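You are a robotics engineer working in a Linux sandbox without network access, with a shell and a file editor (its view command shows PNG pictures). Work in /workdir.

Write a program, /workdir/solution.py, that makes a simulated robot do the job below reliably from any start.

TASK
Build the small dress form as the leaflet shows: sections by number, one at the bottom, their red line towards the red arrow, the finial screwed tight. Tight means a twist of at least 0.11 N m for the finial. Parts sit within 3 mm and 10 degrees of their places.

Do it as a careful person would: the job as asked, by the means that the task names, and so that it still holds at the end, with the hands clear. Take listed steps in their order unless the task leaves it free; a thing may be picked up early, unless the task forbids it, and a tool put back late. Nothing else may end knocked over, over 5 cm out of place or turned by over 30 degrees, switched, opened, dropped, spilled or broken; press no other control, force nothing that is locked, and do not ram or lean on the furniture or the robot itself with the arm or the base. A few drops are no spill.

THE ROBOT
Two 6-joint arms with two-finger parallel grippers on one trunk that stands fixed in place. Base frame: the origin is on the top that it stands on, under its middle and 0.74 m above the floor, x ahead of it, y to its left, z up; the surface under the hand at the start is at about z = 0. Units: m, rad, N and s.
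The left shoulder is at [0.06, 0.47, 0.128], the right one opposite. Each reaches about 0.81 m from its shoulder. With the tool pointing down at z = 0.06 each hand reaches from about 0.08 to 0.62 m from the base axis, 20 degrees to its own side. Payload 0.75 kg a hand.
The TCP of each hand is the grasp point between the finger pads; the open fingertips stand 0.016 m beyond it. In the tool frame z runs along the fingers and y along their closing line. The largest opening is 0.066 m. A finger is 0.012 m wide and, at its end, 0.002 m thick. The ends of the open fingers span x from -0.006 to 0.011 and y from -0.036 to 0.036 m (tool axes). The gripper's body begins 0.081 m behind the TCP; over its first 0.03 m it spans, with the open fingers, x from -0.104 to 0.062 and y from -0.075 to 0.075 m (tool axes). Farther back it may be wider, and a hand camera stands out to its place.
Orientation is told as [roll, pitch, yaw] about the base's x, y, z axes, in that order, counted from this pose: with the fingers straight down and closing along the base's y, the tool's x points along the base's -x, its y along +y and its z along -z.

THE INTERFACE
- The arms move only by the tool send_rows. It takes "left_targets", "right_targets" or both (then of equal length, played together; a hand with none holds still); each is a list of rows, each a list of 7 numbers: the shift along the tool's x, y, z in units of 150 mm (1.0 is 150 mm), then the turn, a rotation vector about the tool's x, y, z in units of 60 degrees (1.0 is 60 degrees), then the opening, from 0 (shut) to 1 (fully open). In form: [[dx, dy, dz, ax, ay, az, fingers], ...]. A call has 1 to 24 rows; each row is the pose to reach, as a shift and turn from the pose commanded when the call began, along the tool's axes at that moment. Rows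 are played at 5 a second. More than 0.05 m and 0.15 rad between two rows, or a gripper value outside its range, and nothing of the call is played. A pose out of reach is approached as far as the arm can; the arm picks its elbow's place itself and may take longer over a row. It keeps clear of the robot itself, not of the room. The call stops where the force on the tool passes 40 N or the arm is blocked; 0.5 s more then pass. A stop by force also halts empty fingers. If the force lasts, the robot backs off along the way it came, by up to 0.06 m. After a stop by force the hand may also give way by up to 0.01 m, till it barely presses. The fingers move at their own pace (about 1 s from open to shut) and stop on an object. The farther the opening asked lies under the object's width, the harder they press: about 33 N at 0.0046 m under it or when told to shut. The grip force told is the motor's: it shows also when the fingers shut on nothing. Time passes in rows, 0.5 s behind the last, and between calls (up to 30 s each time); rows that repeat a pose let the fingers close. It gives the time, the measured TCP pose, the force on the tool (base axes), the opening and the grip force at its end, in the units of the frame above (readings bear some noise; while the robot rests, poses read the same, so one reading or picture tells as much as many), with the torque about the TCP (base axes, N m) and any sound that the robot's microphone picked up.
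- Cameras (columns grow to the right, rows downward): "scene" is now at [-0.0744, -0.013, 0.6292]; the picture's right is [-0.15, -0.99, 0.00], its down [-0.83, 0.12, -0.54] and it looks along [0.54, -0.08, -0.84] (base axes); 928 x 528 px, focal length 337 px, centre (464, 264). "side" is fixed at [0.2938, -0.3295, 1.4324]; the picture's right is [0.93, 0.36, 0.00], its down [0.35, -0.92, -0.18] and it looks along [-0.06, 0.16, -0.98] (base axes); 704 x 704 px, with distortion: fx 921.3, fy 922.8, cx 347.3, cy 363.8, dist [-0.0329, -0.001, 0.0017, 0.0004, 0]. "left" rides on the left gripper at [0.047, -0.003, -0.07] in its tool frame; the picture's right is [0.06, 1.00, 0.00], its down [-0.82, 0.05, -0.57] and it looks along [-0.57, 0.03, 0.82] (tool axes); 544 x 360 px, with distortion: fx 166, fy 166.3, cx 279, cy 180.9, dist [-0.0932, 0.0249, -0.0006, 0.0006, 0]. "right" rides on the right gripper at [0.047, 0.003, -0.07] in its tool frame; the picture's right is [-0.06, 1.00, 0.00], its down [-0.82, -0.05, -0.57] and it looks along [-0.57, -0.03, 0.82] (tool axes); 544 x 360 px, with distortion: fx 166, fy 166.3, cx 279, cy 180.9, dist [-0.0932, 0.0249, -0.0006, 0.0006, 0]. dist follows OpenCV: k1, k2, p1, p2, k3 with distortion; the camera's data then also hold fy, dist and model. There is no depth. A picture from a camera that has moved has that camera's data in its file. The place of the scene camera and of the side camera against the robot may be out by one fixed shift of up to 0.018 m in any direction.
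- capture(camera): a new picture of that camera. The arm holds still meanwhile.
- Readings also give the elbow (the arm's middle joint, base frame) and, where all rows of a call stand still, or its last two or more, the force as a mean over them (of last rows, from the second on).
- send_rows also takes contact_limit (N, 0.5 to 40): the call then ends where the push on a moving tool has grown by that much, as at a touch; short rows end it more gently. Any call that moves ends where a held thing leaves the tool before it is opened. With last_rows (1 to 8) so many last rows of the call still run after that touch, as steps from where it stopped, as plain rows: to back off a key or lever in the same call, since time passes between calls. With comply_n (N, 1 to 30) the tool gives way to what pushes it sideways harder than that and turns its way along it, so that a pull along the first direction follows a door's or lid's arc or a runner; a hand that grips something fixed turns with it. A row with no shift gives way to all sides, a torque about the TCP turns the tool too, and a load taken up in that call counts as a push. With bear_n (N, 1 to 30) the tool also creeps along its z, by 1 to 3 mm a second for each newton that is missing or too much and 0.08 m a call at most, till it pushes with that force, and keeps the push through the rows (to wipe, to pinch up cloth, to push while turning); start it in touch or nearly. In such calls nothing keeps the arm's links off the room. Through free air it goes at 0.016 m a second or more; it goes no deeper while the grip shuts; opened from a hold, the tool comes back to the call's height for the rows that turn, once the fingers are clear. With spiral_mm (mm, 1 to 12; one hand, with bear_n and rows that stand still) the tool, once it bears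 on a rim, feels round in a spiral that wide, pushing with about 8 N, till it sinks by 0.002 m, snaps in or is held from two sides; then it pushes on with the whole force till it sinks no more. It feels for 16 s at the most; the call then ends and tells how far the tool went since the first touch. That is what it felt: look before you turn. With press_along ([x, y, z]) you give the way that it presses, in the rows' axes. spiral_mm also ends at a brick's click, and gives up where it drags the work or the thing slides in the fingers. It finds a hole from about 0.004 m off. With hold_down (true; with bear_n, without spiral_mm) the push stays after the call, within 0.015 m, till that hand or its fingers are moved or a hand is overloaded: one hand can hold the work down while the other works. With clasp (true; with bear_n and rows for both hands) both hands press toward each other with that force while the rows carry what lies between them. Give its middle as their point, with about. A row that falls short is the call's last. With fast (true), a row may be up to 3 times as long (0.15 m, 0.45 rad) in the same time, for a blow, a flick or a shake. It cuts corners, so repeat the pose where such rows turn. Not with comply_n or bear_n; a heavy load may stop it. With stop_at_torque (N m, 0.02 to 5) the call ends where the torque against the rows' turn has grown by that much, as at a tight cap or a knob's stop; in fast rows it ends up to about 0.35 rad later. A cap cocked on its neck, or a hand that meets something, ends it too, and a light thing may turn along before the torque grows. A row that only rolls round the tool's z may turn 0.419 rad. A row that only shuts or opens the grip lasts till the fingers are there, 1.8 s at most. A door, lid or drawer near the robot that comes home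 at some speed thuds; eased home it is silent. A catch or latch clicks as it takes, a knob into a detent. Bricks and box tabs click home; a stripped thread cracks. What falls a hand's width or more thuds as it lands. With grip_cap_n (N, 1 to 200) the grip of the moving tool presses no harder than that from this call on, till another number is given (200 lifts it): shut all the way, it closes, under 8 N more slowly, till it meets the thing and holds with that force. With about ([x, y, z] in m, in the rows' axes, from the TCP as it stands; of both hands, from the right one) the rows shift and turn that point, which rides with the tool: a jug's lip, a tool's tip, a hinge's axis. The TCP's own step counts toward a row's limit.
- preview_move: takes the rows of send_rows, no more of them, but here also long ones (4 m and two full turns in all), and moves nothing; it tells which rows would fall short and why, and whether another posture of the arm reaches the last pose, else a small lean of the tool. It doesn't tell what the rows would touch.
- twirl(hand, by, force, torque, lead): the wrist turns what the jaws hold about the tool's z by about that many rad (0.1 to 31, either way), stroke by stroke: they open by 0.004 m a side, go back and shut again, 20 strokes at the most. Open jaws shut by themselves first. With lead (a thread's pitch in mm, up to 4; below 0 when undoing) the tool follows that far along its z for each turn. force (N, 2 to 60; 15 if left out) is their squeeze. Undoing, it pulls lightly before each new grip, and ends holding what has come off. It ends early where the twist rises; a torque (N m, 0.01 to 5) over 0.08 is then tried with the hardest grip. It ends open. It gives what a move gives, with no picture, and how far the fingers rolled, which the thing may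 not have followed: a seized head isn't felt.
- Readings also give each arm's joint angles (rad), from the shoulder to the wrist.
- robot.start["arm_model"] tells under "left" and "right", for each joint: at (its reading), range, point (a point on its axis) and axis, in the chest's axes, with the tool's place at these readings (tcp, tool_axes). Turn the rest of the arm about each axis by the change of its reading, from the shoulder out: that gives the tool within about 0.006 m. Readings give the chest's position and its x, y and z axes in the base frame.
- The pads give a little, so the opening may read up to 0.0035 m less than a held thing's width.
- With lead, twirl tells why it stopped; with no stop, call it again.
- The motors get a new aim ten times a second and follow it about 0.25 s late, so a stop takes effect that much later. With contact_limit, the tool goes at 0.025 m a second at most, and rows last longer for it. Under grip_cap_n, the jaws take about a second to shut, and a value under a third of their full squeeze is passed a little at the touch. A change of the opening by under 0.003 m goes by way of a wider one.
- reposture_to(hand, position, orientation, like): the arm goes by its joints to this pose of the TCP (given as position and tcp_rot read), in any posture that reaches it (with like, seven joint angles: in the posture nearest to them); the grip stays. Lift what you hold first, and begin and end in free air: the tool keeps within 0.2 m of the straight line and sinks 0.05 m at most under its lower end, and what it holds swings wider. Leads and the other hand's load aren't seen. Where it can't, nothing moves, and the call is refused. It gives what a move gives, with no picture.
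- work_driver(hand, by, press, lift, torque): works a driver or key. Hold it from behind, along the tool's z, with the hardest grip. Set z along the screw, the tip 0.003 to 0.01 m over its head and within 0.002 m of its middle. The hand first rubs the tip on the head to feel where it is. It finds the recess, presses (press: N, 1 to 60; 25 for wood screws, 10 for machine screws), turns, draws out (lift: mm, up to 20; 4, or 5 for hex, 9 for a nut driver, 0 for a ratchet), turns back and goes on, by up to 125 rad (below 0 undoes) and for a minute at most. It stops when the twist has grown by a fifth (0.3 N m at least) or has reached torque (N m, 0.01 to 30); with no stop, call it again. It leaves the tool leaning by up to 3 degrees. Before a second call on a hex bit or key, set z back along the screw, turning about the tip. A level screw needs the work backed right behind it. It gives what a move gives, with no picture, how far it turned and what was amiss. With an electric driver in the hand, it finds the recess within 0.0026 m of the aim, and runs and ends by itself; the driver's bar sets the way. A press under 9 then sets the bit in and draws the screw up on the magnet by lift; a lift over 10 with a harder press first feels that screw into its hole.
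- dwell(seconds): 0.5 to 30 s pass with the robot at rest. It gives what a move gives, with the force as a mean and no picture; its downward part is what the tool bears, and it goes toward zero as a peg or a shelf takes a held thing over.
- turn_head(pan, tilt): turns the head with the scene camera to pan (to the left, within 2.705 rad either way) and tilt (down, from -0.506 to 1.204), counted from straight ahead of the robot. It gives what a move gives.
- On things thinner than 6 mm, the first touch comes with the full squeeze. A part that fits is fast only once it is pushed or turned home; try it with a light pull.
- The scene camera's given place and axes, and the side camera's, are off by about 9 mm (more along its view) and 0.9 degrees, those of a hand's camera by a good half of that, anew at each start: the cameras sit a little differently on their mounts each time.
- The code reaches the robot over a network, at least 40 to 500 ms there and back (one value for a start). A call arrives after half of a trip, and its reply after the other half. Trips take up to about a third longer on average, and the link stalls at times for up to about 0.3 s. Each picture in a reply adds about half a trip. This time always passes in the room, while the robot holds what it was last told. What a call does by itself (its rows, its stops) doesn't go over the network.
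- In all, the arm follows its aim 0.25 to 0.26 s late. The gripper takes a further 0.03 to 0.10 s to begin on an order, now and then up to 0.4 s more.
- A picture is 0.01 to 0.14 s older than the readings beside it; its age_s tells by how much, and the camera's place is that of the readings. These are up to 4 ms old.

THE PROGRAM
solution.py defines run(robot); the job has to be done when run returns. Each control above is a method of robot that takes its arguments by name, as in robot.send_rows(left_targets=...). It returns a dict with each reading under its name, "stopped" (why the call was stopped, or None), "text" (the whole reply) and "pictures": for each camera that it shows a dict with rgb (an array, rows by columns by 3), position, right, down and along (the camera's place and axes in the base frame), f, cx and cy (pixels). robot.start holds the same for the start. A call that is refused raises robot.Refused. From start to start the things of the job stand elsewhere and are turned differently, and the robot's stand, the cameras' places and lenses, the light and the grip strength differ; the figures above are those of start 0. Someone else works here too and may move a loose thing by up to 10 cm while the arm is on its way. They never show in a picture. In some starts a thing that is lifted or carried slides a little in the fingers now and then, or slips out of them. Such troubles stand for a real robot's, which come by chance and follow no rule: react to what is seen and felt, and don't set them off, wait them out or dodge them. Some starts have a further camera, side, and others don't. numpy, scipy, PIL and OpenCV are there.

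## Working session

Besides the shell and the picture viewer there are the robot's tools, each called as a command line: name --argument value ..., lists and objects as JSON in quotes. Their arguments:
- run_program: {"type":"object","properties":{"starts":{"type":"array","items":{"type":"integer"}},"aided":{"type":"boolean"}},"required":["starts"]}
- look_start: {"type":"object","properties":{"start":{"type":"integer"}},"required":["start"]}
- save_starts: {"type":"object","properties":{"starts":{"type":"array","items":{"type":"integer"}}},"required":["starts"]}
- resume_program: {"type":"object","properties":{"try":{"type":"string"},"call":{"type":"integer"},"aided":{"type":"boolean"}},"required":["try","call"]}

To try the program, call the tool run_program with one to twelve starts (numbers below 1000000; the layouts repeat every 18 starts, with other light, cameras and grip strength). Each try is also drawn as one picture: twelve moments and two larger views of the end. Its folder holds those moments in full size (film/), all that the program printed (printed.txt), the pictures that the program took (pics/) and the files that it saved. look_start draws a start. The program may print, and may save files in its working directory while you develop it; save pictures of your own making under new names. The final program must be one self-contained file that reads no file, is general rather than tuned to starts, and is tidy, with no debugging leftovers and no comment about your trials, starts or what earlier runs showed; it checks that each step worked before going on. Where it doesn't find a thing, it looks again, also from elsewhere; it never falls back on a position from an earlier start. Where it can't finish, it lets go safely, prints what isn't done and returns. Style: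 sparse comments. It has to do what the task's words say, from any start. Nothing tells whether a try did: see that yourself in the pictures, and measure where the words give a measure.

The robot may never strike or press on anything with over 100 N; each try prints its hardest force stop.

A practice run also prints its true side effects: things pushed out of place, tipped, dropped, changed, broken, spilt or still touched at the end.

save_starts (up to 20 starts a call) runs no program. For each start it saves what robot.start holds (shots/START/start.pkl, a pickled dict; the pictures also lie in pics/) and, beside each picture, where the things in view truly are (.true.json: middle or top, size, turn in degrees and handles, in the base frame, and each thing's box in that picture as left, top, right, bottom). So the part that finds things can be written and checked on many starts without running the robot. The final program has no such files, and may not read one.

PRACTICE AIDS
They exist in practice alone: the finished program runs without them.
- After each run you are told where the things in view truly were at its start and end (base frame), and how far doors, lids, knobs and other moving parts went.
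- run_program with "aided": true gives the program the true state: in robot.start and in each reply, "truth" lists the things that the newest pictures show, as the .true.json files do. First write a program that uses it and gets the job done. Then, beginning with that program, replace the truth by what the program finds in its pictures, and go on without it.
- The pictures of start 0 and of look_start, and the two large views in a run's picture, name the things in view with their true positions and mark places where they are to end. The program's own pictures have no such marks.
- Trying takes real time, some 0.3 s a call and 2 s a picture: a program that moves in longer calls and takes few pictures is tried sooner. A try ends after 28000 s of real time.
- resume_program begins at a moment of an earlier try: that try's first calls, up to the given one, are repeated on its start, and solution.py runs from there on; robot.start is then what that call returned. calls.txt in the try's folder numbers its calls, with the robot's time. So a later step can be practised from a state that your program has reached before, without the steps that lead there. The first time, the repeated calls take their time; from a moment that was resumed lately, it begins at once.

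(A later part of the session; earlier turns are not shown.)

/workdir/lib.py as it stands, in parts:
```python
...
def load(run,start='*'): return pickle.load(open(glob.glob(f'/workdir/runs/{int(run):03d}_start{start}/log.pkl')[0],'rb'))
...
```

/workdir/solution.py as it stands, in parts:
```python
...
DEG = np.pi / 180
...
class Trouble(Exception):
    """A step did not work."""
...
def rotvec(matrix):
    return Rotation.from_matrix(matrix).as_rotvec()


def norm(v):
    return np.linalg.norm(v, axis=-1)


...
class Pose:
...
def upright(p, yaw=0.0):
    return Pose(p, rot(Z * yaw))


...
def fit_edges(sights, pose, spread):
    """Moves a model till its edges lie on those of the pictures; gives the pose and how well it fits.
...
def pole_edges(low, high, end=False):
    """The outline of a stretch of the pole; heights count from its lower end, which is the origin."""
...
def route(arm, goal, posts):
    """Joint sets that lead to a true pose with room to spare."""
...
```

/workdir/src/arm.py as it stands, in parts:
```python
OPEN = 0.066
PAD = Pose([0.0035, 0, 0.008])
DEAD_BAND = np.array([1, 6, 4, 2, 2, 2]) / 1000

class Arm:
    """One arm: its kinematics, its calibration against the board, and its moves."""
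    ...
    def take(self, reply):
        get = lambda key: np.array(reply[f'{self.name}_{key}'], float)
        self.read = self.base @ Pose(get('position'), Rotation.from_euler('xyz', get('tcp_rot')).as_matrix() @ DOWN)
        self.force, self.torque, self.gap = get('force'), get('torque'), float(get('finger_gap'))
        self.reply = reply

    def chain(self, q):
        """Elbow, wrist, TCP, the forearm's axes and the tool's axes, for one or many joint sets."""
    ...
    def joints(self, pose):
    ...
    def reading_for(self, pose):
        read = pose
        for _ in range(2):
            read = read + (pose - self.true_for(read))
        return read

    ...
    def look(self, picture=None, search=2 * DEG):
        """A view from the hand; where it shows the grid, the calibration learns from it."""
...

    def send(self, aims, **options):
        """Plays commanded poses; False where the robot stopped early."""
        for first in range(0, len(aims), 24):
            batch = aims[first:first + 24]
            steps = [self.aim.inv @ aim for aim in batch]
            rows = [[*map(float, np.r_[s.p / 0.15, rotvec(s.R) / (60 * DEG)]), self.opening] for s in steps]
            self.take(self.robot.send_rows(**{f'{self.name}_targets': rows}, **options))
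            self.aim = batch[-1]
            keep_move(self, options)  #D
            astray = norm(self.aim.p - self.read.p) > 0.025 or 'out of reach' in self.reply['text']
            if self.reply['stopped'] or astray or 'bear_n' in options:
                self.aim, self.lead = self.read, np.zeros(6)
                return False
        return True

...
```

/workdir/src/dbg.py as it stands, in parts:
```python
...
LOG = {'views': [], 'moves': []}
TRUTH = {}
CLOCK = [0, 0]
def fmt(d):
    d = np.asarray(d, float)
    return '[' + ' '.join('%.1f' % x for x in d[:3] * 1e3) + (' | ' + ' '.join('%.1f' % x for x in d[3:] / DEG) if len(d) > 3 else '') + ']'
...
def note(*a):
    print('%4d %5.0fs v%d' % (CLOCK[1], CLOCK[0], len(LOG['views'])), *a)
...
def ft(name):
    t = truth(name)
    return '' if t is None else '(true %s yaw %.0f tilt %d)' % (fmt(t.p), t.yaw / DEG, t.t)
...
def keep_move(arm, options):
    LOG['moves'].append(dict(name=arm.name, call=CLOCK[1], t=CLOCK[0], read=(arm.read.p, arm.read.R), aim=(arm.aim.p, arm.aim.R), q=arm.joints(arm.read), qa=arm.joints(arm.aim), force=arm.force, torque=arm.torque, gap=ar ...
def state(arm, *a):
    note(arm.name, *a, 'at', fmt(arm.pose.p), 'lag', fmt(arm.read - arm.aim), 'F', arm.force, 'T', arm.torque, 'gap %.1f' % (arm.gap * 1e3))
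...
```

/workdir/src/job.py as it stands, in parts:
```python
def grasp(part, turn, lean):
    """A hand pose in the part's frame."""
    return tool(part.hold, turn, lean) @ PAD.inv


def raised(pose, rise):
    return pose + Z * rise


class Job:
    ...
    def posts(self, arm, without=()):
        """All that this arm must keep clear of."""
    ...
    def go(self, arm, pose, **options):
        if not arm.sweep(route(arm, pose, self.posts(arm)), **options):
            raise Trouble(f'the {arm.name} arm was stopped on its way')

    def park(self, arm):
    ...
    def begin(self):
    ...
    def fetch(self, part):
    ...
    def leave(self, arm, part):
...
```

```bash
cd /workdir && mkdir -p old && cp -r src old/src_013 && python3 - <<'E'
import re
s=open('src/arm.py').read()
a=s.index('    def send(self, aims')
s=s[:a]+'''    def rows(self, aims):
        steps = [self.aim.inv @ aim for aim in aims]
        rows = [[*map(float, np.r_[s.p / 0.15, rotvec(s.R) / (60 * DEG)]), self.opening] for s in steps]
        return {f'{self.name}_targets': rows}

    def poses(self, q):
        _, _, places, _, axes = self.chain(q)
        return list(map(Pose, places, axes))

    def send(self, aims, **options):
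        for first in range(0, len(aims), 24):
            batch = aims[first:first + 24]
            self.take(self.robot.send_rows(**self.rows(batch), **options))
            self.aim = batch[-1]
            keep_move(self, options)  #D
            if self.reply['stopped'] or 'out of reach' in self.reply['text']:
                self.aim, self.lead = self.read, np.zeros(6)
                raise Trouble(f'the {self.name} arm stopped short ({self.reply["stopped"] or "out of reach"})')

    def follow(self, path, rest=3, free=True, **options):
        """Moves through joint sets, the aim leading each joint by its friction's dead band.

        After a free move, what is left between aim and reading counts as sag; else it counts as pressure.
        """
        at, aims = self.joints(self.read), []
        for q in path:
            moves = np.abs(q - at) > 0.002
            self.lead = np.where(moves, np.sign(q - at) * DEAD_BAND, self.lead)
            at = np.where(moves, q, at)
            aims.append(q + self.lead)
        self.send(self.poses(aims + aims[-1:] * rest), **options)
        if free:
            self.aim = self.poses([self.joints(self.read) + self.lead])[0]

    def path(self, poses, speed):
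        at, path = self.read, []
        for pose in poses:
            step = self.reading_for(pose) - at
            count = int(max(norm(step[:3]) / (0.2 * speed), norm(step[3:]) / 0.1)) + 1
            path += [self.joints(at + step * (k + 1) / count) for k in range(count)]
            at = at + step
        return path

    def line(self, *poses, speed=0.1, **options):
        self.follow(self.path(poses, speed), **options)

    def settle(self, pose, within=0.001, frame=Pose(), way=-Z):
        """Comes at a pose anew, every joint turning as it will further along the way, till a frame of the hand is there."""
        for _ in range(4):
            miss = pose - self.pose @ frame
            if norm(np.cross(miss[:3], way)) < within and abs(miss[:3] @ way) < 0.002 and norm(miss[3:]) < DEG:
                break
            q, onward = [self.joints(self.reading_for(pose @ frame.inv + way * gone)) for gone in (0, 0.01)]
            back = q - onward - np.sign(onward - q) * DEAD_BAND
            self.follow([q + back * share for share in (1, 1, 0.7, 0.4, 0.15, 0)])
            note(self.name, '  settle', _, fmt(miss), '->', fmt(pose - self.pose @ frame))  #D

    def sweep(self, route, **options):
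        q = np.vstack([np.linspace(a, b, 400) for a, b in zip(route, route[1:])])
        _, _, places, _, axes = self.chain(q)
        turns = norm(rotvec(axes[1:] @ axes[:-1].transpose(0, 2, 1)))
        cost = np.r_[0, np.cumsum(np.maximum(norm(np.diff(places, axis=0)) / 0.033, turns / 0.1))]
        stops = np.linspace(0, cost[-1], int(cost[-1]) + 2)[1:]
        self.follow(q[np.searchsorted(cost, stops - 1e-9)], **options)

    def grip(self, width, **options):
        self.opening = float(np.clip(width / OPEN, 0, 1))
        self.send([self.aim] * 2, **options)
'''
s=s.replace("DEAD_BAND = np.array([1, 6, 4, 2, 2, 2]) / 1000","DEAD_BAND = np.array([2, 9, 6, 3, 3, 3]) / 1000")
open('src/arm.py','w').write(s)

s=open('src/dbg.py').read()
s+='''
def plain(o, parts):
    if isinstance(o, Pose): return ('Pose', o.p, o.R)
    if isinstance(o, Part): return ('Part', parts.index(o))
    if isinstance(o, (list, tuple)): return ('L' if isinstance(o, list) else 'T', [plain(x, parts) for x in o])
    if isinstance(o, (View, Arm, Spy)): return ('V', None)
    return ('V', o.copy() if isinstance(o, np.ndarray) else o)
def unplain(o, parts):
    if o[0] == 'Pose': return Pose(o[1], o[2])
    if o[0] == 'Part': return parts[o[1]]
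    if o[0] in 'LT': return (list if o[0] == 'L' else tuple)(unplain(x, parts) for x in o[1])
    return o[1]
def checkpoint(job, label):
    f = lambda o, skip: {k: plain(v, job.parts) for k, v in vars(o).items() if k not in skip}
    start = {k: v for k, v in job.robot.start.items() if k != 'pictures'}
    LOG.setdefault('cp', {})[CLOCK[1]] = dict(label=label, job=f(job, ('robot', 'arms', 'parts')), arms=[f(a, ('robot', 'reply')) for a in job.arms], poses=plain([p.pose for p in job.parts], job.parts), truth=dict(TRUTH), clock=list(CLOCK), start=start)
    note('CHECKPOINT', label)
def restore(robot, cp):
    job = Job(robot)
    new = dict(TRUTH); TRUTH.update(cp['truth']); TRUTH.update(new); CLOCK[1] = cp['clock'][1]
    for k, v in cp['job'].items(): setattr(job, k, unplain(v, job.parts))
    for p, pose in zip(job.parts, unplain(cp['poses'], job.parts)): p.pose = pose
    job.arms = []
    for d in cp['arms']:
        a = Arm.__new__(Arm); a.robot = robot
        for k, v in d.items(): setattr(a, k, unplain(v, job.parts))
        job.arms.append(a)
    return job
'''
open('src/dbg.py','w').write(s)

s=open('src/job.py').read()
s=s.replace('''        if not arm.sweep(route(arm, pose, self.posts(arm)), **options):
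            raise Trouble(f'the {arm.name} arm was stopped on its way')
''','''        arm.sweep(route(arm, pose, self.posts(arm)), **options)
''')
open('src/job.py','w').write(s)
E
cat > build.py <<'E'
import sys,re,os,glob,pickle,base64
# build.py [final] files...   env CP=run,start,call embeds a checkpoint
args=sys.argv[1:]; final=args[0]=='final'
if final: args=args[1:]
txt='\n\n'.join(open(f'src/{a}.py').read().strip('\n')+'\n' for a in args)
if final: txt=''.join(l for l in txt.splitlines(True) if not l.rstrip().endswith('#D'))
elif os.environ.get('CP'):
    r,s,c=os.environ['CP'].split(',')
    cp=pickle.load(open(glob.glob(f'runs/{int(r):03d}_start{s}*/log.pkl')[0],'rb'))['cp'][int(c)]
    txt+='\nimport base64\nCP = pickle.loads(base64.b64decode(%r))\n'%base64.b64encode(pickle.dumps(cp))
else: txt+='\nCP = None\n'
open(os.environ.get('OUT','solution.py'),'w').write(txt)
compile(txt,'s','exec')
E
cat > src/x2.py <<'E'
def plant(self):
    part = self.pole
    arm = self.fetch(part)
    end = arm.in_hand @ Pose(-Z * part.height / 2)
    self.go(arm, raised(self.socket, 0.035) @ end.inv, rest=0)
    arm.line(raised(self.socket, 0.02) @ end.inv)
    for attempt in range(4):
        own, scene = arm.look(), self.scene()
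        sights = [(own, pole_edges(0.003, 0.045, True)), (scene, pole_edges(0.003, 0.045)), (scene, pole_edges(0.08, 0.23))]
        quality, seen = fit_edges(sights, arm.pose @ end, [0.002, 0.003, 0.003, 0.005, 0.02, 0])
        note('pole end', fmt(seen - self.socket), 'moved', fmt(seen - arm.pose @ end), quality, ft('pole'))
        end = arm.pose.inv @ seen
        arm.line(raised(self.socket, 0.005) @ end.inv, speed=0.03)
        arm.settle(raised(self.socket, 0.003), 0.0005, end)
        arm.line(raised(self.socket, -0.007) @ end.inv, speed=0.015, free=False)
        state(arm, 'probe', fmt(arm.pose @ end - self.socket))
        if (arm.pose @ end - self.socket)[2] < -0.003:
            break
        arm.line(raised(self.socket, 0.02) @ end.inv)
    for z in (-0.016, -0.022, -0.026, -0.034, -0.042):
        arm.line(raised(self.socket, z) @ end.inv, speed=0.015, free=False)
        state(arm, 'push', fmt(arm.pose @ end - self.socket))
    for z in (-0.023, -0.019, -0.015, -0.03, -0.023):
        arm.line(raised(self.socket, z) @ end.inv, speed=0.015, free=False)
        state(arm, 'pull', fmt(arm.pose @ end - self.socket))
        self.scene(); note(ft('pole'), ft('foot'))
    self.leave(arm, part)

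def main(robot):
    job = Job(robot)
    job.begin()
    plant(job)
    part = job.parts[-1]
    job.fitting_grasps = lambda arm, part: iter([(grasp(part, (1 - arm.side) * 90 * DEG, 45 * DEG), 45 * DEG)])
    arm = job.fetch(part)
    final = grasp(part, (1 - arm.side) * 90 * DEG, 45 * DEG)
    seat = job.seat(part)
    job.go(arm, raised(seat @ final, 0.04))
    for h in (-60, -20, 20):
        arm.line(raised(seat @ upright(0 * Z, h * DEG) @ final, 0.03)); arm.look()
    arm.line(raised(seat @ upright(0 * Z, 20 * DEG) @ final, 0.02), speed=0.03)
    arm.settle(raised(seat @ upright(0 * Z, 20 * DEG) @ final, 0.017), 0.0005)
    arm.look(); note(ft('finial'), ft('pole'))
    checkpoint(job, 'finial')
E
python3 build.py base dbg arm kit see plan job x2 x0
```

```text
(no output)
```

run_program --starts '[8,7]' --aided true

```text
start 8: the program crashed; ended at 187 s after 88 calls; force stops 0; side effects: df finial is still touched; picture: runs/014_start8/film.png
truly, at the start (base frame, m): wooden spacer middle [0.201, -0.324, 0.029], turned 134.0 degrees; thigh section middle [0.355, -0.205, 0.02], turned 125.0 degrees; hip section middle [0.214, 0.233, 0.02], turned 115.0 degrees; belly section middle [0.349, -0.107, 0.02], turned 173.0 degrees; waist section middle [0.411, 0.461, 0.02], turned -82.0 degrees; rib section middle [0.257, -0.234, 0.02], turned -105.0 degrees; bust section middle [0.206, 0.386, 0.02], turned -168.0 degrees; shoulder section middle [0.197, -0.064, 0.02], turned -176.0 degrees; neck piece middle [0.352, 0.269, 0.018], turned -51.0 degrees; square pole middle [0.402, 0.21, 0.133], turned -90.0 degrees; finial middle [0.349, -0.311, 0.025], turned 42.0 degrees; form foot middle [0.282, 0.05, 0.026], turned -90.0 degrees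; dress form kit board middle [0.332, 0.05, 0.022], turned -90.0 degrees
truly, at the end (base frame, m): wooden spacer middle [0.201, -0.324, 0.029], turned 134.0 degrees; thigh section middle [0.356, -0.205, 0.02], turned 125.0 degrees; hip section middle [0.214, 0.233, 0.02], turned 115.0 degrees; belly section middle [0.349, -0.108, 0.02], turned 173.0 degrees; waist section middle [0.411, 0.461, 0.02], turned -82.0 degrees; rib section middle [0.258, -0.234, 0.02], turned -105.0 degrees; bust section middle [0.206, 0.386, 0.02], turned -168.0 degrees; shoulder section middle [0.197, -0.064, 0.02], turned -176.0 degrees; neck piece middle [0.352, 0.269, 0.018], turned -51.0 degrees; square pole middle [0.282, 0.049, 0.143], turned -90.0 degrees; finial middle [0.281, 0.049, 0.29], turned 67.0 degrees; form foot middle [0.282, 0.05, 0.026], turned -90.0 degrees; dress form kit board middle [0.332, 0.05, 0.022], turned -90.0 degrees; dress form leaflet middle [0.62, -0.019, 0.133], turned -91.0 degrees
.6] T [ 0.24 -0.05  0.  ] gap 9.2
  64   134s v23 (true [-50.0 -1.0 142.0] yaw -89 tilt 0) (true [-50.0 0.0 26.0] yaw -90 tilt 0)
  65   136s v23 left pull [0.1 -1.2 -23.4 | 0.1 0.3 0.0] at [-49.3 3.0 83.5] lag [-1.3 0.0 -6.4 | 0.8 0.7 0.0] F [ 4.4 -3.7 -6.1] T [ 0.07  0.1  -0.28] gap 9.1
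  66   136s v24 (true [-50.0 -1.0 143.0] yaw -90 tilt 0) (true [-50.0 0.0 26.0] yaw -90 tilt 0)
  67   139s v24 left opened at [-49.0 3.3 84.1] lag [-0.9 0.3 -5.8 | 0.9 0.6 0.1] F [ 4.5 -5.4 -6. ] T [-0.09  0.12 -0.29] gap 66.0
  69   141s v24 left look [-0.6 0.1 0.3 | 0.0 -0.1 -0.1] rest [-0.4 0.1 0.2 | 0.0 -0.1 -0.1]
  69   141s v25 PLACED pole (true [-50.0 -1.0 143.0] yaw -90 tilt 0) [-0.0 -1.0 -0.5 | 0.0 0.0 0.0] pole (true [-50.0 -1.0 143.0] yaw -90 tilt 0)
  69   141s v25 plan finial [17.0 -361.0 25.0] yaw 42.0 tilt 0.0 right lean 45 spot None 0.0s
  72   152s v25 right look [-0.0 -0.1 0.2 | -0.1 0.0 0.1] rest [-0.0 -0.1 0.1 | -0.1 0.0 0.1]
  74   157s v26 right   settle 0 [0.1 -2.0 -2.5 | -0.2 0.3 -0.1] -> [0.6 -0.0 1.1 | 0.0 0.0 0.2]
  75   159s v26 right gripped at [15.7 -363.7 34.0] lag [2.5 0.2 2.9 | 0.2 -0.3 0.1] F [-2.1 -0.8  3.2] T [ 0.03 -0.01 -0.12] gap 25.5
  79   169s v26 right look [0.7 -0.3 -3.0 | 0.2 -0.1 0.2] rest [0.3 0.4 -0.7 | 0.1 -0.0 0.1]
  81   173s v27 right look [-0.7 1.2 -0.3 | -0.1 -0.0 -0.0] rest [-0.1 0.4 -0.3 | -0.0 0.0 0.0]
  83   176s v28 right look [0.6 1.4 2.3 | -0.2 0.1 0.1] rest [0.0 0.2 0.4 | 0.1 0.0 0.0]
  85   181s v29 right   settle 0 [0.2 -1.8 -3.9 | -0.2 -0.1 -0.1] -> [-0.7 -0.8 6.5 | 0.7 -0.1 0.1]
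  86   184s v29 right   settle 1 [-0.7 -0.8 6.5 | 0.7 -0.1 0.1] -> [1.4 -0.2 0.2 | -0.1 -0.1 -0.2]
  87   186s v29 right   settle 2 [1.4 -0.2 0.2 | -0.1 -0.1 -0.2] -> [0.1 -0.0 -0.2 | 0.0 -0.2 -0.4]
  88   186s v29 right look [1.8 0.3 2.0 | -0.2 0.2 0.1] rest [0.2 -0.1 0.4 | -0.0 0.0 0.0]
  88   186s v30 (true [-51.0 -1.0 290.0] yaw 67 tilt 0) (true [-50.0 -1.0 143.0] yaw -90 tilt 0)
  88   186s v30 CHECKPOINT finial
Traceback (most recent call last):
  File "solution.py", line 1141, in run
    finally: dump()
             ~~~~^^
  File "solution.py", line 272, in dump
    pickle.dump(LOG, open('log.pkl', 'wb'))
    ~~~~~~~~~~~^^^^^^^^^^^^^^^^^^^^^^^^^^^^
AttributeError: Can't get local object 'main.<locals>.<lambda>'

start 7: the program crashed; ended at 162 s after 87 calls; force stops 0; side effects: df finial is still touched; picture: runs/014_start7/film.png
truly, at the start (base frame, m): wooden spacer middle [0.098, -0.121, 0.02], turned 4.0 degrees; thigh section middle [0.379, -0.399, 0.02], turned 4.0 degrees; hip section middle [0.245, 0.119, 0.02], turned -174.0 degrees; belly section middle [0.373, -0.188, 0.02], turned 177.0 degrees; waist section middle [0.359, 0.214, 0.02], turned -124.0 degrees; rib section middle [0.168, -0.371, 0.02], turned 12.0 degrees; bust section middle [0.261, 0.26, 0.02], turned 118.0 degrees; shoulder section middle [0.241, -0.263, 0.02], turned -133.0 degrees; neck piece middle [0.319, 0.371, 0.018], turned -28.0 degrees; square pole middle [0.352, 0.11, 0.133], turned -90.0 degrees; finial middle [0.218, -0.576, 0.016], turned -74.0 degrees; dress form kit board middle [0.282, -0.05, 0.022], turned -90.0 degrees; form foot middle [0.232, -0.05, 0.026], turned -90.0 degrees; dress form leaflet middle [0.542, -0.055,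 0.133], turned -89.0 degrees
truly, at the end (base frame, m): wooden spacer middle [0.098, -0.121, 0.02], turned 4.0 degrees; thigh section middle [0.379, -0.399, 0.02], turned 4.0 degrees; hip section middle [0.245, 0.119, 0.02], turned -174.0 degrees; belly section middle [0.373, -0.189, 0.02], turned 177.0 degrees; waist section middle [0.359, 0.214, 0.02], turned -124.0 degrees; rib section middle [0.168, -0.371, 0.02], turned 12.0 degrees; bust section middle [0.261, 0.26, 0.02], turned 118.0 degrees; shoulder section middle [0.241, -0.263, 0.02], turned -133.0 degrees; neck piece middle [0.319, 0.371, 0.018], turned -28.0 degrees; square pole middle [0.232, -0.051, 0.143], turned -90.0 degrees; finial middle [0.23, -0.051, 0.286], turned -51.0 degrees; form foot middle [0.232, -0.05, 0.026], turned -90.0 degrees; dress form kit board middle [0.282, -0.05, 0.022], turned -90.0 degrees; dress form leaflet middle [0.542, -0.055, 0.133], turned -89.0 degrees
 0.34 -0.14  0.11] gap 9.0
  61   111s v23 (true [-49.0 -1.0 142.0] yaw -89 tilt 0) (true [-50.0 0.0 26.0] yaw -90 tilt 0)
  62   112s v23 left pull [0.4 0.6 -23.3 | 0.3 -0.4 -0.1] at [-49.9 5.6 84.1] lag [1.1 -0.9 -2.4 | 0.3 -0.3 -0.1] F [ 3.2 -7.4 -4.8] T [-0.37  0.02 -0.14] gap 9.0
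  63   112s v24 (true [-51.0 3.0 143.0] yaw -89 tilt 2) (true [-50.0 0.0 26.0] yaw -90 tilt 0)
  64   114s v24 left opened at [-50.4 5.2 84.4] lag [0.6 -1.3 -2.1 | 0.2 0.3 0.2] F [ 4.8 -7.7 -2.5] T [ 0.01 -0.03 -0.13] gap 66.0
  66   117s v24 left look [-0.4 0.1 0.1 | 0.0 -0.0 -0.1] rest [-0.3 0.1 0.1 | 0.0 -0.0 -0.1]
  66   117s v25 PLACED pole (true [-50.0 -1.0 143.0] yaw -90 tilt 0) [0.0 -1.0 -0.5 | 0.0 0.0 0.0] pole (true [-50.0 -1.0 143.0] yaw -90 tilt 0)
  66   117s v25 plan finial [-64.0 -526.0 16.0] yaw -74.0 tilt 0.0 right lean 45 spot None 0.0s
  71   131s v26 right   settle 0 [1.4 0.4 -3.1 | -0.2 -0.1 0.1] -> [-2.3 1.0 -0.5 | 0.1 0.1 0.2]
  72   134s v26 right   settle 1 [-2.3 1.0 -0.5 | 0.1 0.1 0.2] -> [0.4 -0.8 2.2 | 0.2 -0.0 0.2]
  73   136s v26 right   settle 2 [0.4 -0.8 2.2 | 0.2 -0.0 0.2] -> [-0.1 0.9 -1.4 | -0.0 -0.1 -0.3]
  74   138s v26 right gripped at [-63.8 -529.4 28.0] lag [1.0 -1.9 1.7 | -0.7 -0.4 0.0] F [ 1.4 -3.4  1.7] T [0.13 0.   0.03] gap 25.5
  79   149s v26 right look [-1.7 2.8 -0.1 | -0.2 -0.1 -0.2] rest [-0.2 0.6 -0.2 | -0.0 0.0 -0.0]
  81   152s v27 right look [-0.7 0.7 -0.6 | 0.1 -0.1 0.2] rest [-0.1 0.5 -0.2 | 0.0 -0.0 0.2]
  83   155s v28 right look [-0.1 1.7 2.1 | -0.3 -0.0 0.1] rest [-0.1 0.2 0.3 | -0.0 -0.0 0.1]
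  85   159s v29 right   settle 0 [-0.4 -0.2 -3.4 | 0.1 -0.1 0.0] -> [0.8 -0.4 1.1 | 0.2 0.0 0.2]
  86   161s v29 right   settle 1 [0.8 -0.4 1.1 | 0.2 0.0 0.2] -> [0.3 -0.1 -0.0 | 0.2 0.1 0.2]
  87   161s v29 right look [0.4 -0.1 1.2 | -0.0 0.0 0.2] rest [-0.0 -0.2 0.4 | 0.0 -0.0 0.1]
  87   161s v30 (true [-52.0 -1.0 286.0] yaw -51 tilt 0) (true [-50.0 -1.0 143.0] yaw -90 tilt 0)
  87   161s v30 CHECKPOINT finial
Traceback (most recent call last):
  File "solution.py", line 1141, in run
    finally: dump()
             ~~~~^^
  File "solution.py", line 272, in dump
    pickle.dump(LOG, open('log.pkl', 'wb'))
    ~~~~~~~~~~~^^^^^^^^^^^^^^^^^^^^^^^^^^^^
AttributeError: Can't get local object 'main.<locals>.<lambda>'
```

```bash
cd /workdir; for d in runs/014*; do echo $d; grep -v " look " $d/printed.txt | cut -c1-190; done
```

```text
runs/014_start7
  32    63s v16 plan pole [70.0 160.0 132.5] yaw -90.0 tilt 0.0 left lean 56 spot None 0.0s
  36    73s v17 left   settle 0 [1.1 -2.0 0.8 | -0.2 -0.1 0.1] -> [0.2 -0.4 -0.6 | 0.3 0.2 0.2]
  37    74s v17 left gripped at [69.6 165.9 74.5] lag [1.8 0.1 4.8 | -0.3 -0.4 -0.0] F [0.1 1.2 2.5] T [ 0.05 -0.04 -0.15] gap 9.0
  42    80s v19 pole end [3.3 -2.2 22.4 | -0.2 -0.7 0.4] moved [0.2 -0.9 1.0 | -0.2 -0.4 0.0] 0.55531996 (true [-48.0 -1.0 188.0] yaw -89 tilt 1)
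  44    84s v19 left   settle 0 [2.0 0.9 -1.2 | 0.3 0.2 0.2] -> [0.8 -0.0 0.9 | -0.1 -0.1 -0.3]
  45    86s v19 left   settle 1 [0.8 -0.0 0.9 | -0.1 -0.1 -0.3] -> [-0.3 0.5 -1.8 | -0.1 -0.3 -0.2]
  46    89s v19 left   settle 2 [-0.3 0.5 -1.8 | -0.1 -0.3 -0.2] -> [-0.6 0.8 -0.3 | 0.0 0.3 0.1]
  47    91s v19 left   settle 3 [-0.6 0.8 -0.3 | 0.0 0.3 0.1] -> [0.3 -1.2 1.8 | -0.1 -0.1 0.2]
  48    93s v19 left probe [0.5 -0.6 -5.9 | -0.1 0.0 0.2] at [-49.3 4.8 101.5] lag [1.8 -1.9 8.2 | -0.9 -0.3 0.2] F [ 0.3 -0.5  2.4] T [-0.05  0.07 -0.27] gap 9.0
  49    95s v19 left push [0.8 -0.2 -14.8 | -0.1 -0.1 -0.0] at [-49.1 5.1 92.5] lag [3.2 -1.4 8.0 | -0.7 -0.6 0.2] F [-1.   0.5  0.5] T [ 0.07 -0.1   0.26] gap 9.0
  50    97s v19 left push [0.6 -0.3 -20.4 | -0.1 -0.1 -0.3] at [-49.3 5.1 86.9] lag [3.0 -1.6 8.4 | -0.7 -0.6 -0.1] F [ 0.  -0.3  3.3] T [ 0.05 -0.17 -0.01] gap 9.0
  51    98s v19 left push [0.8 -0.5 -23.0 | -0.3 -0.1 -0.1] at [-49.1 5.1 84.3] lag [2.2 -1.9 10.2 | -1.1 -0.5 -0.2] F [0.2 0.1 4. ] T [-0.18 -0.08  0.07] gap 9.0
  52   100s v19 left push [1.5 -2.4 -23.2 | -1.1 -0.1 0.0] at [-48.3 4.1 84.0] lag [3.0 -3.0 17.9 | -1.9 -0.5 0.0] F [-1.5  5.4 11.2] T [ 0.29 -0.01 -0.06] gap 9.0
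  53   103s v19 left push [1.8 -5.1 -23.7 | -2.0 0.1 0.5] at [-47.9 2.4 83.5] lag [3.5 -4.7 25.2 | -2.9 -0.3 0.5] F [-4.  15.2 18.2] T [ 0.19  0.16 -0.17] gap 9.0
  54   105s v19 left pull [0.5 -1.9 -23.3 | -0.3 -0.3 -0.4] at [-49.5 3.7 84.0] lag [-0.1 0.4 -7.1 | 0.4 0.1 -0.3] F [ 3.1 -4.7 -7.7] T [-0.35  0.06 -0.15] gap 9.0
  55   105s v20 (true [-51.0 -2.0 143.0] yaw -90 tilt 1) (true [-50.0 0.0 26.0] yaw -90 tilt 0)
  56   106s v20 left pull [0.7 -0.3 -22.6 | 0.2 -0.4 -0.3] at [-49.5 4.8 84.8] lag [-0.1 1.5 -10.4 | 0.8 0.1 -0.3] F [ 3.5 -8.4 -8.1] T [-0.26  0.07 -0.09] gap 9.0
  57   106s v21 (true [-51.0 1.0 143.0] yaw -89 tilt 1) (true [-50.0 0.0 26.0] yaw -90 tilt 0)
  58   108s v21 left pull [0.3 -0.5 -18.3 | 0.3 -0.2 -0.1] at [-49.6 4.4 89.1] lag [-0.2 1.1 -10.1 | 0.9 0.3 -0.1] F [ 2.6 -4.  -6.8] T [-0.1   0.12 -0.08] gap 9.0
  59   108s v22 (true [-51.0 1.0 147.0] yaw -89 tilt 0) (true [-50.0 0.0 26.0] yaw -90 tilt 0)
  60   111s v22 left pull [1.0 -2.4 -23.8 | -0.6 -0.1 -0.1] at [-48.8 3.7 83.5] lag [3.5 -3.0 12.9 | -1.3 -0.6 0.2] F [-0.5  4.2  9.5] T [ 0.34 -0.14  0.11] gap 9.0
  61   111s v23 (true [-49.0 -1.0 142.0] yaw -89 tilt 0) (true [-50.0 0.0 26.0] yaw -90 tilt 0)
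  62   112s v23 left pull [0.4 0.6 -23.3 | 0.3 -0.4 -0.1] at [-49.9 5.6 84.1] lag [1.1 -0.9 -2.4 | 0.3 -0.3 -0.1] F [ 3.2 -7.4 -4.8] T [-0.37  0.02 -0.14] gap 9.0
  63   112s v24 (true [-51.0 3.0 143.0] yaw -89 tilt 2) (true [-50.0 0.0 26.0] yaw -90 tilt 0)
  64   114s v24 left opened at [-50.4 5.2 84.4] lag [0.6 -1.3 -2.1 | 0.2 0.3 0.2] F [ 4.8 -7.7 -2.5] T [ 0.01 -0.03 -0.13] gap 66.0
  66   117s v25 PLACED pole (true [-50.0 -1.0 143.0] yaw -90 tilt 0) [0.0 -1.0 -0.5 | 0.0 0.0 0.0] pole (true [-50.0 -1.0 143.0] yaw -90 tilt 0)
  66   117s v25 plan finial [-64.0 -526.0 16.0] yaw -74.0 tilt 0.0 right lean 45 spot None 0.0s
  71   131s v26 right   settle 0 [1.4 0.4 -3.1 | -0.2 -0.1 0.1] -> [-2.3 1.0 -0.5 | 0.1 0.1 0.2]
  72   134s v26 right   settle 1 [-2.3 1.0 -0.5 | 0.1 0.1 0.2] -> [0.4 -0.8 2.2 | 0.2 -0.0 0.2]
  73   136s v26 right   settle 2 [0.4 -0.8 2.2 | 0.2 -0.0 0.2] -> [-0.1 0.9 -1.4 | -0.0 -0.1 -0.3]
  74   138s v26 right gripped at [-63.8 -529.4 28.0] lag [1.0 -1.9 1.7 | -0.7 -0.4 0.0] F [ 1.4 -3.4  1.7] T [0.13 0.   0.03] gap 25.5
  85   159s v29 right   settle 0 [-0.4 -0.2 -3.4 | 0.1 -0.1 0.0] -> [0.8 -0.4 1.1 | 0.2 0.0 0.2]
  86   161s v29 right   settle 1 [0.8 -0.4 1.1 | 0.2 0.0 0.2] -> [0.3 -0.1 -0.0 | 0.2 0.1 0.2]
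  87   161s v30 (true [-52.0 -1.0 286.0] yaw -51 tilt 0) (true [-50.0 -1.0 143.0] yaw -90 tilt 0)
  87   161s v30 CHECKPOINT finial
Traceback (most recent call last):
  File "solution.py", line 1141, in run
    finally: dump()
             ~~~~^^
  File "solution.py", line 272, in dump
    pickle.dump(LOG, open('log.pkl', 'wb'))
    ~~~~~~~~~~~^^^^^^^^^^^^^^^^^^^^^^^^^^^^
AttributeError: Can't get local object 'main.<locals>.<lambda>'
runs/014_start8
  32    72s v16 plan pole [70.0 160.0 132.5] yaw -90.0 tilt 0.0 left lean 56 spot None 0.0s
  36    82s v17 left   settle 0 [2.6 0.3 1.2 | 0.1 -0.4 0.1] -> [1.1 0.7 -0.9 | -0.0 0.5 0.2]
  37    85s v17 left   settle 1 [1.1 0.7 -0.9 | -0.0 0.5 0.2] -> [-1.7 -1.3 1.5 | 0.0 0.1 -0.2]
  38    87s v17 left   settle 2 [-1.7 -1.3 1.5 | 0.0 0.1 -0.2] -> [1.3 0.7 0.2 | -0.3 -0.2 -0.0]
  39    90s v17 left   settle 3 [1.3 0.7 0.2 | -0.3 -0.2 -0.0] -> [-1.3 -1.0 -0.9 | 0.1 0.4 -0.1]
  40    92s v17 left gripped at [71.2 165.3 74.2] lag [0.9 -1.7 3.4 | -0.4 -0.4 -0.1] F [ 2.3 -0.1  2.8] T [-0.02  0.1  -0.23] gap 9.2
  45    98s v19 pole end [-0.2 -0.6 23.2 | -0.3 -0.4 0.1] moved [-0.1 0.3 1.5 | 0.0 -0.2 0.0] 0.65203494 (true [-51.0 0.0 188.0] yaw -90 tilt 0)
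  47   103s v19 left   settle 0 [-1.5 -1.1 -2.3 | -0.3 -0.0 -0.3] -> [-1.2 2.5 -0.6 | 0.3 0.2 -0.3]
  48   106s v19 left   settle 1 [-1.2 2.5 -0.6 | 0.3 0.2 -0.3] -> [0.6 -1.1 0.5 | 0.0 0.2 0.1]
  49   108s v19 left   settle 2 [0.6 -1.1 0.5 | 0.0 0.2 0.1] -> [0.7 -0.7 -0.6 | 0.1 0.2 0.3]
  50   111s v19 left   settle 3 [0.7 -0.7 -0.6 | 0.1 0.2 0.3] -> [-0.2 0.9 0.1 | -0.1 -0.1 -0.1]
  51   113s v19 left probe [0.2 0.9 -6.6 | 0.1 -0.2 0.2] at [-49.6 5.1 100.3] lag [1.7 -0.6 6.5 | -0.6 -0.5 0.1] F [0.4 0.1 3.2] T [-0.06  0.07 -0.25] gap 9.1
  52   116s v19 left push [0.3 0.7 -15.1 | 0.2 -0.2 0.2] at [-49.6 4.8 91.8] lag [2.9 -0.9 6.5 | -0.3 -0.8 0.4] F [0.7 0.6 3.3] T [-0.07  0.05 -0.24] gap 9.1
  53   118s v19 left push [0.0 0.7 -21.5 | 0.2 0.0 -0.1] at [-49.6 4.9 85.4] lag [2.9 -0.7 6.0 | -0.3 -0.5 0.1] F [ 1.1 -0.2  2. ] T [-0.01  0.03 -0.15] gap 9.1
  54   120s v19 left push [0.6 -0.1 -22.8 | -0.1 0.1 0.3] at [-49.0 4.4 84.1] lag [3.5 -1.3 8.7 | -0.6 -0.5 0.5] F [-1.   4.1  8.6] T [ 0.25 -0.06  0.03] gap 9.2
  55   122s v19 left push [1.7 -2.6 -22.8 | -1.0 -0.1 0.4] at [-48.1 2.9 84.0] lag [4.3 -2.8 16.3 | -1.4 -0.5 0.6] F [-4.6  9.4 15.2] T [ 0.3  -0.07  0.17] gap 9.2
  56   124s v19 left push [1.2 -5.0 -24.3 | -2.1 0.2 0.6] at [-48.2 1.7 82.4] lag [4.1 -4.1 22.6 | -2.4 -0.1 0.9] F [-6.  12.7 20.7] T [0.05 0.13 0.09] gap 9.2
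  57   126s v19 left pull [-0.1 -0.6 -24.2 | 0.2 -0.3 -0.3] at [-50.2 3.6 82.7] lag [-1.6 1.1 -6.7 | 0.6 0.3 -0.3] F [ 3.3 -4.5 -7.1] T [-0.34  0.16 -0.22] gap 9.1
  58   126s v20 (true [-52.0 0.0 143.0] yaw -90 tilt 1) (true [-50.0 0.0 26.0] yaw -90 tilt 0)
  59   129s v20 left pull [-0.3 0.3 -22.4 | 0.4 -0.3 -0.3] at [-50.3 4.1 84.5] lag [-3.3 0.8 -8.8 | 0.9 0.3 -0.5] F [ 3.5 -6.1 -9.6] T [-0.24 -0.01  0.01] gap 9.2
  60   129s v21 (true [-53.0 2.0 144.0] yaw -90 tilt 2) (true [-50.0 0.0 26.0] yaw -90 tilt 0)
  61   131s v21 left pull [-0.6 0.4 -18.7 | 0.4 -0.1 0.0] at [-50.3 4.3 88.3] lag [-2.3 1.1 -9.5 | 1.0 0.4 0.0] F [ 1.3 -2.7 -8. ] T [-0.15  0.11 -0.12] gap 9.2
  62   131s v22 (true [-52.0 2.0 148.0] yaw -90 tilt 1) (true [-50.0 0.0 26.0] yaw -90 tilt 0)
  63   134s v22 left pull [0.7 -1.9 -24.0 | -0.6 -0.1 0.5] at [-49.0 3.1 82.8] lag [1.7 -3.5 11.4 | -1.1 -0.6 0.4] F [-0.6  2.1  9.6] T [ 0.24 -0.05  0.  ] gap 9.2
  64   134s v23 (true [-50.0 -1.0 142.0] yaw -89 tilt 0) (true [-50.0 0.0 26.0] yaw -90 tilt 0)
  65   136s v23 left pull [0.1 -1.2 -23.4 | 0.1 0.3 0.0] at [-49.3 3.0 83.5] lag [-1.3 0.0 -6.4 | 0.8 0.7 0.0] F [ 4.4 -3.7 -6.1] T [ 0.07  0.1  -0.28] gap 9.1
  66   136s v24 (true [-50.0 -1.0 143.0] yaw -90 tilt 0) (true [-50.0 0.0 26.0] yaw -90 tilt 0)
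  67   139s v24 left opened at [-49.0 3.3 84.1] lag [-0.9 0.3 -5.8 | 0.9 0.6 0.1] F [ 4.5 -5.4 -6. ] T [-0.09  0.12 -0.29] gap 66.0
  69   141s v25 PLACED pole (true [-50.0 -1.0 143.0] yaw -90 tilt 0) [-0.0 -1.0 -0.5 | 0.0 0.0 0.0] pole (true [-50.0 -1.0 143.0] yaw -90 tilt 0)
  69   141s v25 plan finial [17.0 -361.0 25.0] yaw 42.0 tilt 0.0 right lean 45 spot None 0.0s
  74   157s v26 right   settle 0 [0.1 -2.0 -2.5 | -0.2 0.3 -0.1] -> [0.6 -0.0 1.1 | 0.0 0.0 0.2]
  75   159s v26 right gripped at [15.7 -363.7 34.0] lag [2.5 0.2 2.9 | 0.2 -0.3 0.1] F [-2.1 -0.8  3.2] T [ 0.03 -0.01 -0.12] gap 25.5
  85   181s v29 right   settle 0 [0.2 -1.8 -3.9 | -0.2 -0.1 -0.1] -> [-0.7 -0.8 6.5 | 0.7 -0.1 0.1]
  86   184s v29 right   settle 1 [-0.7 -0.8 6.5 | 0.7 -0.1 0.1] -> [1.4 -0.2 0.2 | -0.1 -0.1 -0.2]
  87   186s v29 right   settle 2 [1.4 -0.2 0.2 | -0.1 -0.1 -0.2] -> [0.1 -0.0 -0.2 | 0.0 -0.2 -0.4]
  88   186s v30 (true [-51.0 -1.0 290.0] yaw 67 tilt 0) (true [-50.0 -1.0 143.0] yaw -90 tilt 0)
  88   186s v30 CHECKPOINT finial
Traceback (most recent call last):
  File "solution.py", line 1141, in run
    finally: dump()
             ~~~~^^
  File "solution.py", line 272, in dump
    pickle.dump(LOG, open('log.pkl', 'wb'))
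    ~~~~~~~~~~~^^^^^^^^^^^^^^^^^^^^^^^^^^^^
AttributeError: Can't get local object 'main.<locals>.<lambda>'
```

```bash
cd /workdir && python3 - <<'E'
s=open('src/x2.py').read()
a=s.index('    for z in (-0.016, -0.022')
s=s[:a]+'''    arm.line(raised(self.socket, -0.027) @ end.inv, speed=0.02, free=False)
    state(arm, 'push', fmt(arm.pose @ end - self.socket))
    self.leave(arm, part)

Job.fitting_grasps = lambda self, arm, part: iter([(grasp(part, (1 - arm.side) * 90 * DEG, l * DEG), l * DEG) for l in [56 if part is self.pole else 45]])

def main(robot):
    if CP:
        job = restore(robot, CP)
        part = job.parts[-1]
        arm = [a for a in job.arms if a.load][0]
    else:
        job = Job(robot)
        job.begin()
        plant(job)
        part = job.parts[-1]
        arm = job.fetch(part)
    final = grasp(part, (1 - arm.side) * 90 * DEG, 45 * DEG)
    seat = job.seat(part)
    at = lambda h, z: raised(seat @ upright(0 * Z, h * DEG) @ final, z)
    if not CP:
        job.go(arm, at(0, 0.04))
        for h in (-60, -20, 20):
            arm.line(at(h, 0.03)); arm.look()
        arm.line(at(20, 0.02), speed=0.03)
        arm.settle(at(20, 0.017), 0.0008)
        arm.look(); note(ft('finial'), ft('pole'))
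        checkpoint(job, 'finial')
    job.scene()
    def say(s):
        note(s, fmt(arm.pose @ final.inv - seat), 'F', arm.force, 'Tz %.2f' % arm.torque[2], 'gap %.1f' % (arm.gap * 1e3), ft('finial'), ft('pole'), ft('foot'))
    for z in (0.012, 0.008, 0.004, 0.0):
        arm.line(at(20, z), speed=0.02, free=False); say('down %.0f' % (z * 1e3))
        h = (arm.pose @ final.inv - seat)[2]
        if h > z + 0.004: break
    for k in range(10):
        arm.line(*[at(a, h - 0.004) for a in np.linspace(15, -60, 16)], free=False); say('stroke')
        h = (arm.pose @ final.inv - seat)[2]
        arm.grip(0.04); say('  open')
        arm.line(*[at(a, h) for a in np.linspace(-55, 20, 16)]); say('  back')
        arm.grip(0); say('  shut')
    arm.look(); job.scene()
'''
open('src/x2.py','w').write(s)
s=open('src/arm.py').read()
s=s.replace("q, onward = [self.joints(self.reading_for(pose @ frame.inv + way * gone)) for gone in (0, 0.01)]","goal = (pose + np.clip(-0.3 * miss, -0.0004, 0.0004)) @ frame.inv\n            q, onward = [self.joints(self.reading_for(goal + way * gone)) for gone in (0, 0.01)]")
open('src/arm.py','w').write(s)
E
python3 build.py base dbg arm kit see plan job x2 x0
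```

```text
(no output)
```

run_program --starts '[8]' --aided true

```text
start 8: the program ran to its end; ended at 299 s after 119 calls; force stops 0; side effects: df finial is still touched; picture: runs/015_start8/film.png
truly, at the start (base frame, m): wooden spacer middle [0.201, -0.324, 0.029], turned 134.0 degrees; thigh section middle [0.355, -0.205, 0.02], turned 125.0 degrees; hip section middle [0.214, 0.233, 0.02], turned 115.0 degrees; belly section middle [0.349, -0.107, 0.02], turned 173.0 degrees; waist section middle [0.411, 0.461, 0.02], turned -82.0 degrees; rib section middle [0.257, -0.234, 0.02], turned -105.0 degrees; bust section middle [0.206, 0.386, 0.02], turned -168.0 degrees; shoulder section middle [0.197, -0.064, 0.02], turned -176.0 degrees; neck piece middle [0.352, 0.269, 0.018], turned -51.0 degrees; square pole middle [0.402, 0.21, 0.133], turned -90.0 degrees; finial middle [0.349, -0.311, 0.025], turned 42.0 degrees; form foot middle [0.282, 0.05, 0.026], turned -90.0 degrees; dress form kit board middle [0.332, 0.05, 0.022], turned -90.0 degrees
truly, at the end (base frame, m): wooden spacer middle [0.201, -0.324, 0.029], turned 134.0 degrees; thigh section middle [0.355, -0.205, 0.02], turned 125.0 degrees; hip section middle [0.214, 0.233, 0.02], turned 115.0 degrees; belly section middle [0.349, -0.108, 0.02], turned 172.0 degrees; waist section middle [0.411, 0.461, 0.02], turned -82.0 degrees; rib section middle [0.257, -0.234, 0.02], turned -105.0 degrees; bust section middle [0.206, 0.386, 0.02], turned -168.0 degrees; shoulder section middle [0.197, -0.064, 0.02], turned -176.0 degrees; neck piece middle [0.352, 0.269, 0.018], turned -51.0 degrees; square pole middle [0.282, 0.05, 0.143], turned -92.0 degrees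; finial middle [0.281, 0.05, 0.276], turned -7.0 degrees; form foot middle [0.282, 0.05, 0.026], turned -90.0 degrees; dress form kit board middle [0.332, 0.05, 0.022], turned -90.0 degrees; dress form leaflet middle [0.62, -0.019, 0.133], turned -91.0 degrees
true [-51.0 0.0 143.0] yaw -93 tilt 1) (true [-50.0 0.0 26.0] yaw -90 tilt 0)
 107   266s v26   open [-1.0 1.0 15.3 | 0.7 -0.2 -60.1] F [1.8 8.9 5.5] Tz -0.12 gap 40.5 (true [-50.0 0.0 276.0] yaw 152 tilt 0) (true [-50.0 0.0 143.0] yaw -93 tilt 0) (true [-50.0 0.0 26.0] yaw -90 tilt 0)
 108   271s v26   back [-0.0 0.1 15.9 | -0.0 0.3 20.1] F [ -9.9 -11.9  -7.5] Tz -0.21 gap 40.5 (true [-50.0 0.0 276.0] yaw 152 tilt 0) (true [-50.0 0.0 143.0] yaw -93 tilt 0) (true [-50.0 0.0 26.0] yaw -90 tilt 0)
 109   272s v26   shut [0.5 0.8 16.5 | 0.3 0.1 20.2] F [-1.7 -1.8 -0.2] Tz 0.02 gap 25.4 (true [-51.0 0.0 276.0] yaw 152 tilt 0) (true [-50.0 0.0 143.0] yaw -93 tilt 0) (true [-50.0 0.0 26.0] yaw -90 tilt 0)
 110   277s v26 stroke [-0.7 -0.0 16.4 | 1.1 -0.1 -60.0] F [ -1.9 -13.   -0.5] Tz 0.18 gap 25.4 (true [-52.0 -1.0 276.0] yaw 72 tilt 0) (true [-51.0 0.0 143.0] yaw -93 tilt 0) (true [-50.0 0.0 26.0] yaw -90 tilt 0)
 111   279s v26   open [-0.7 -0.2 16.3 | 1.1 -0.1 -60.2] F [-1.2 -5.2 -3. ] Tz 0.11 gap 40.4 (true [-50.0 0.0 276.0] yaw 72 tilt 0) (true [-50.0 0.0 143.0] yaw -93 tilt 0) (true [-50.0 0.0 26.0] yaw -90 tilt 0)
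 112   284s v26   back [-1.6 0.4 15.8 | 0.2 -0.2 20.1] F [-5.1 -5.  -2.2] Tz -0.06 gap 40.4 (true [-50.0 0.0 276.0] yaw 72 tilt 0) (true [-50.0 0.0 143.0] yaw -93 tilt 0) (true [-50.0 0.0 26.0] yaw -90 tilt 0)
 113   285s v26   shut [-1.8 0.3 15.7 | 0.2 -0.2 20.2] F [ -8.5 -12.7  -0.6] Tz -0.14 gap 25.4 (true [-53.0 -1.0 276.0] yaw 73 tilt 1) (true [-51.0 0.0 143.0] yaw -92 tilt 1) (true [-50.0 0.0 26.0] yaw -90 tilt 0)
 114   290s v26 stroke [-1.4 0.0 15.5 | 0.5 -0.0 -60.1] F [ -1.7 -13.7  -0.5] Tz 0.22 gap 25.4 (true [-53.0 -1.0 276.0] yaw -8 tilt 1) (true [-51.0 -1.0 143.0] yaw -93 tilt 1) (true [-50.0 0.0 26.0] yaw -90 tilt 0)
 115   292s v26   open [-1.4 -0.3 15.3 | 0.3 -0.1 -60.2] F [-0.1  1.5  1.3] Tz -0.12 gap 40.4 (true [-50.0 0.0 276.0] yaw -7 tilt 0) (true [-50.0 0.0 143.0] yaw -92 tilt 0) (true [-50.0 0.0 26.0] yaw -90 tilt 0)
 116   296s v26   back [0.6 -0.4 15.0 | 0.2 0.2 19.9] F [ -9.4 -11.7  -8.7] Tz -0.20 gap 40.4 (true [-50.0 0.0 276.0] yaw -7 tilt 0) (true [-50.0 0.0 143.0] yaw -92 tilt 0) (true [-50.0 0.0 26.0] yaw -90 tilt 0)
 117   298s v26   shut [0.5 -0.3 15.8 | 0.1 0.2 20.0] F [ -8.3 -12.2  -2.6] Tz -0.10 gap 25.5 (true [-51.0 0.0 276.0] yaw -7 tilt 0) (true [-51.0 0.0 143.0] yaw -92 tilt 0) (true [-50.0 0.0 26.0] yaw -90 tilt 0)
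 118   298s v26 right look [0.5 0.7 1.6 | -0.2 0.1 0.2] rest [-0.1 0.0 0.3 | 0.0 0.0 0.1]
```

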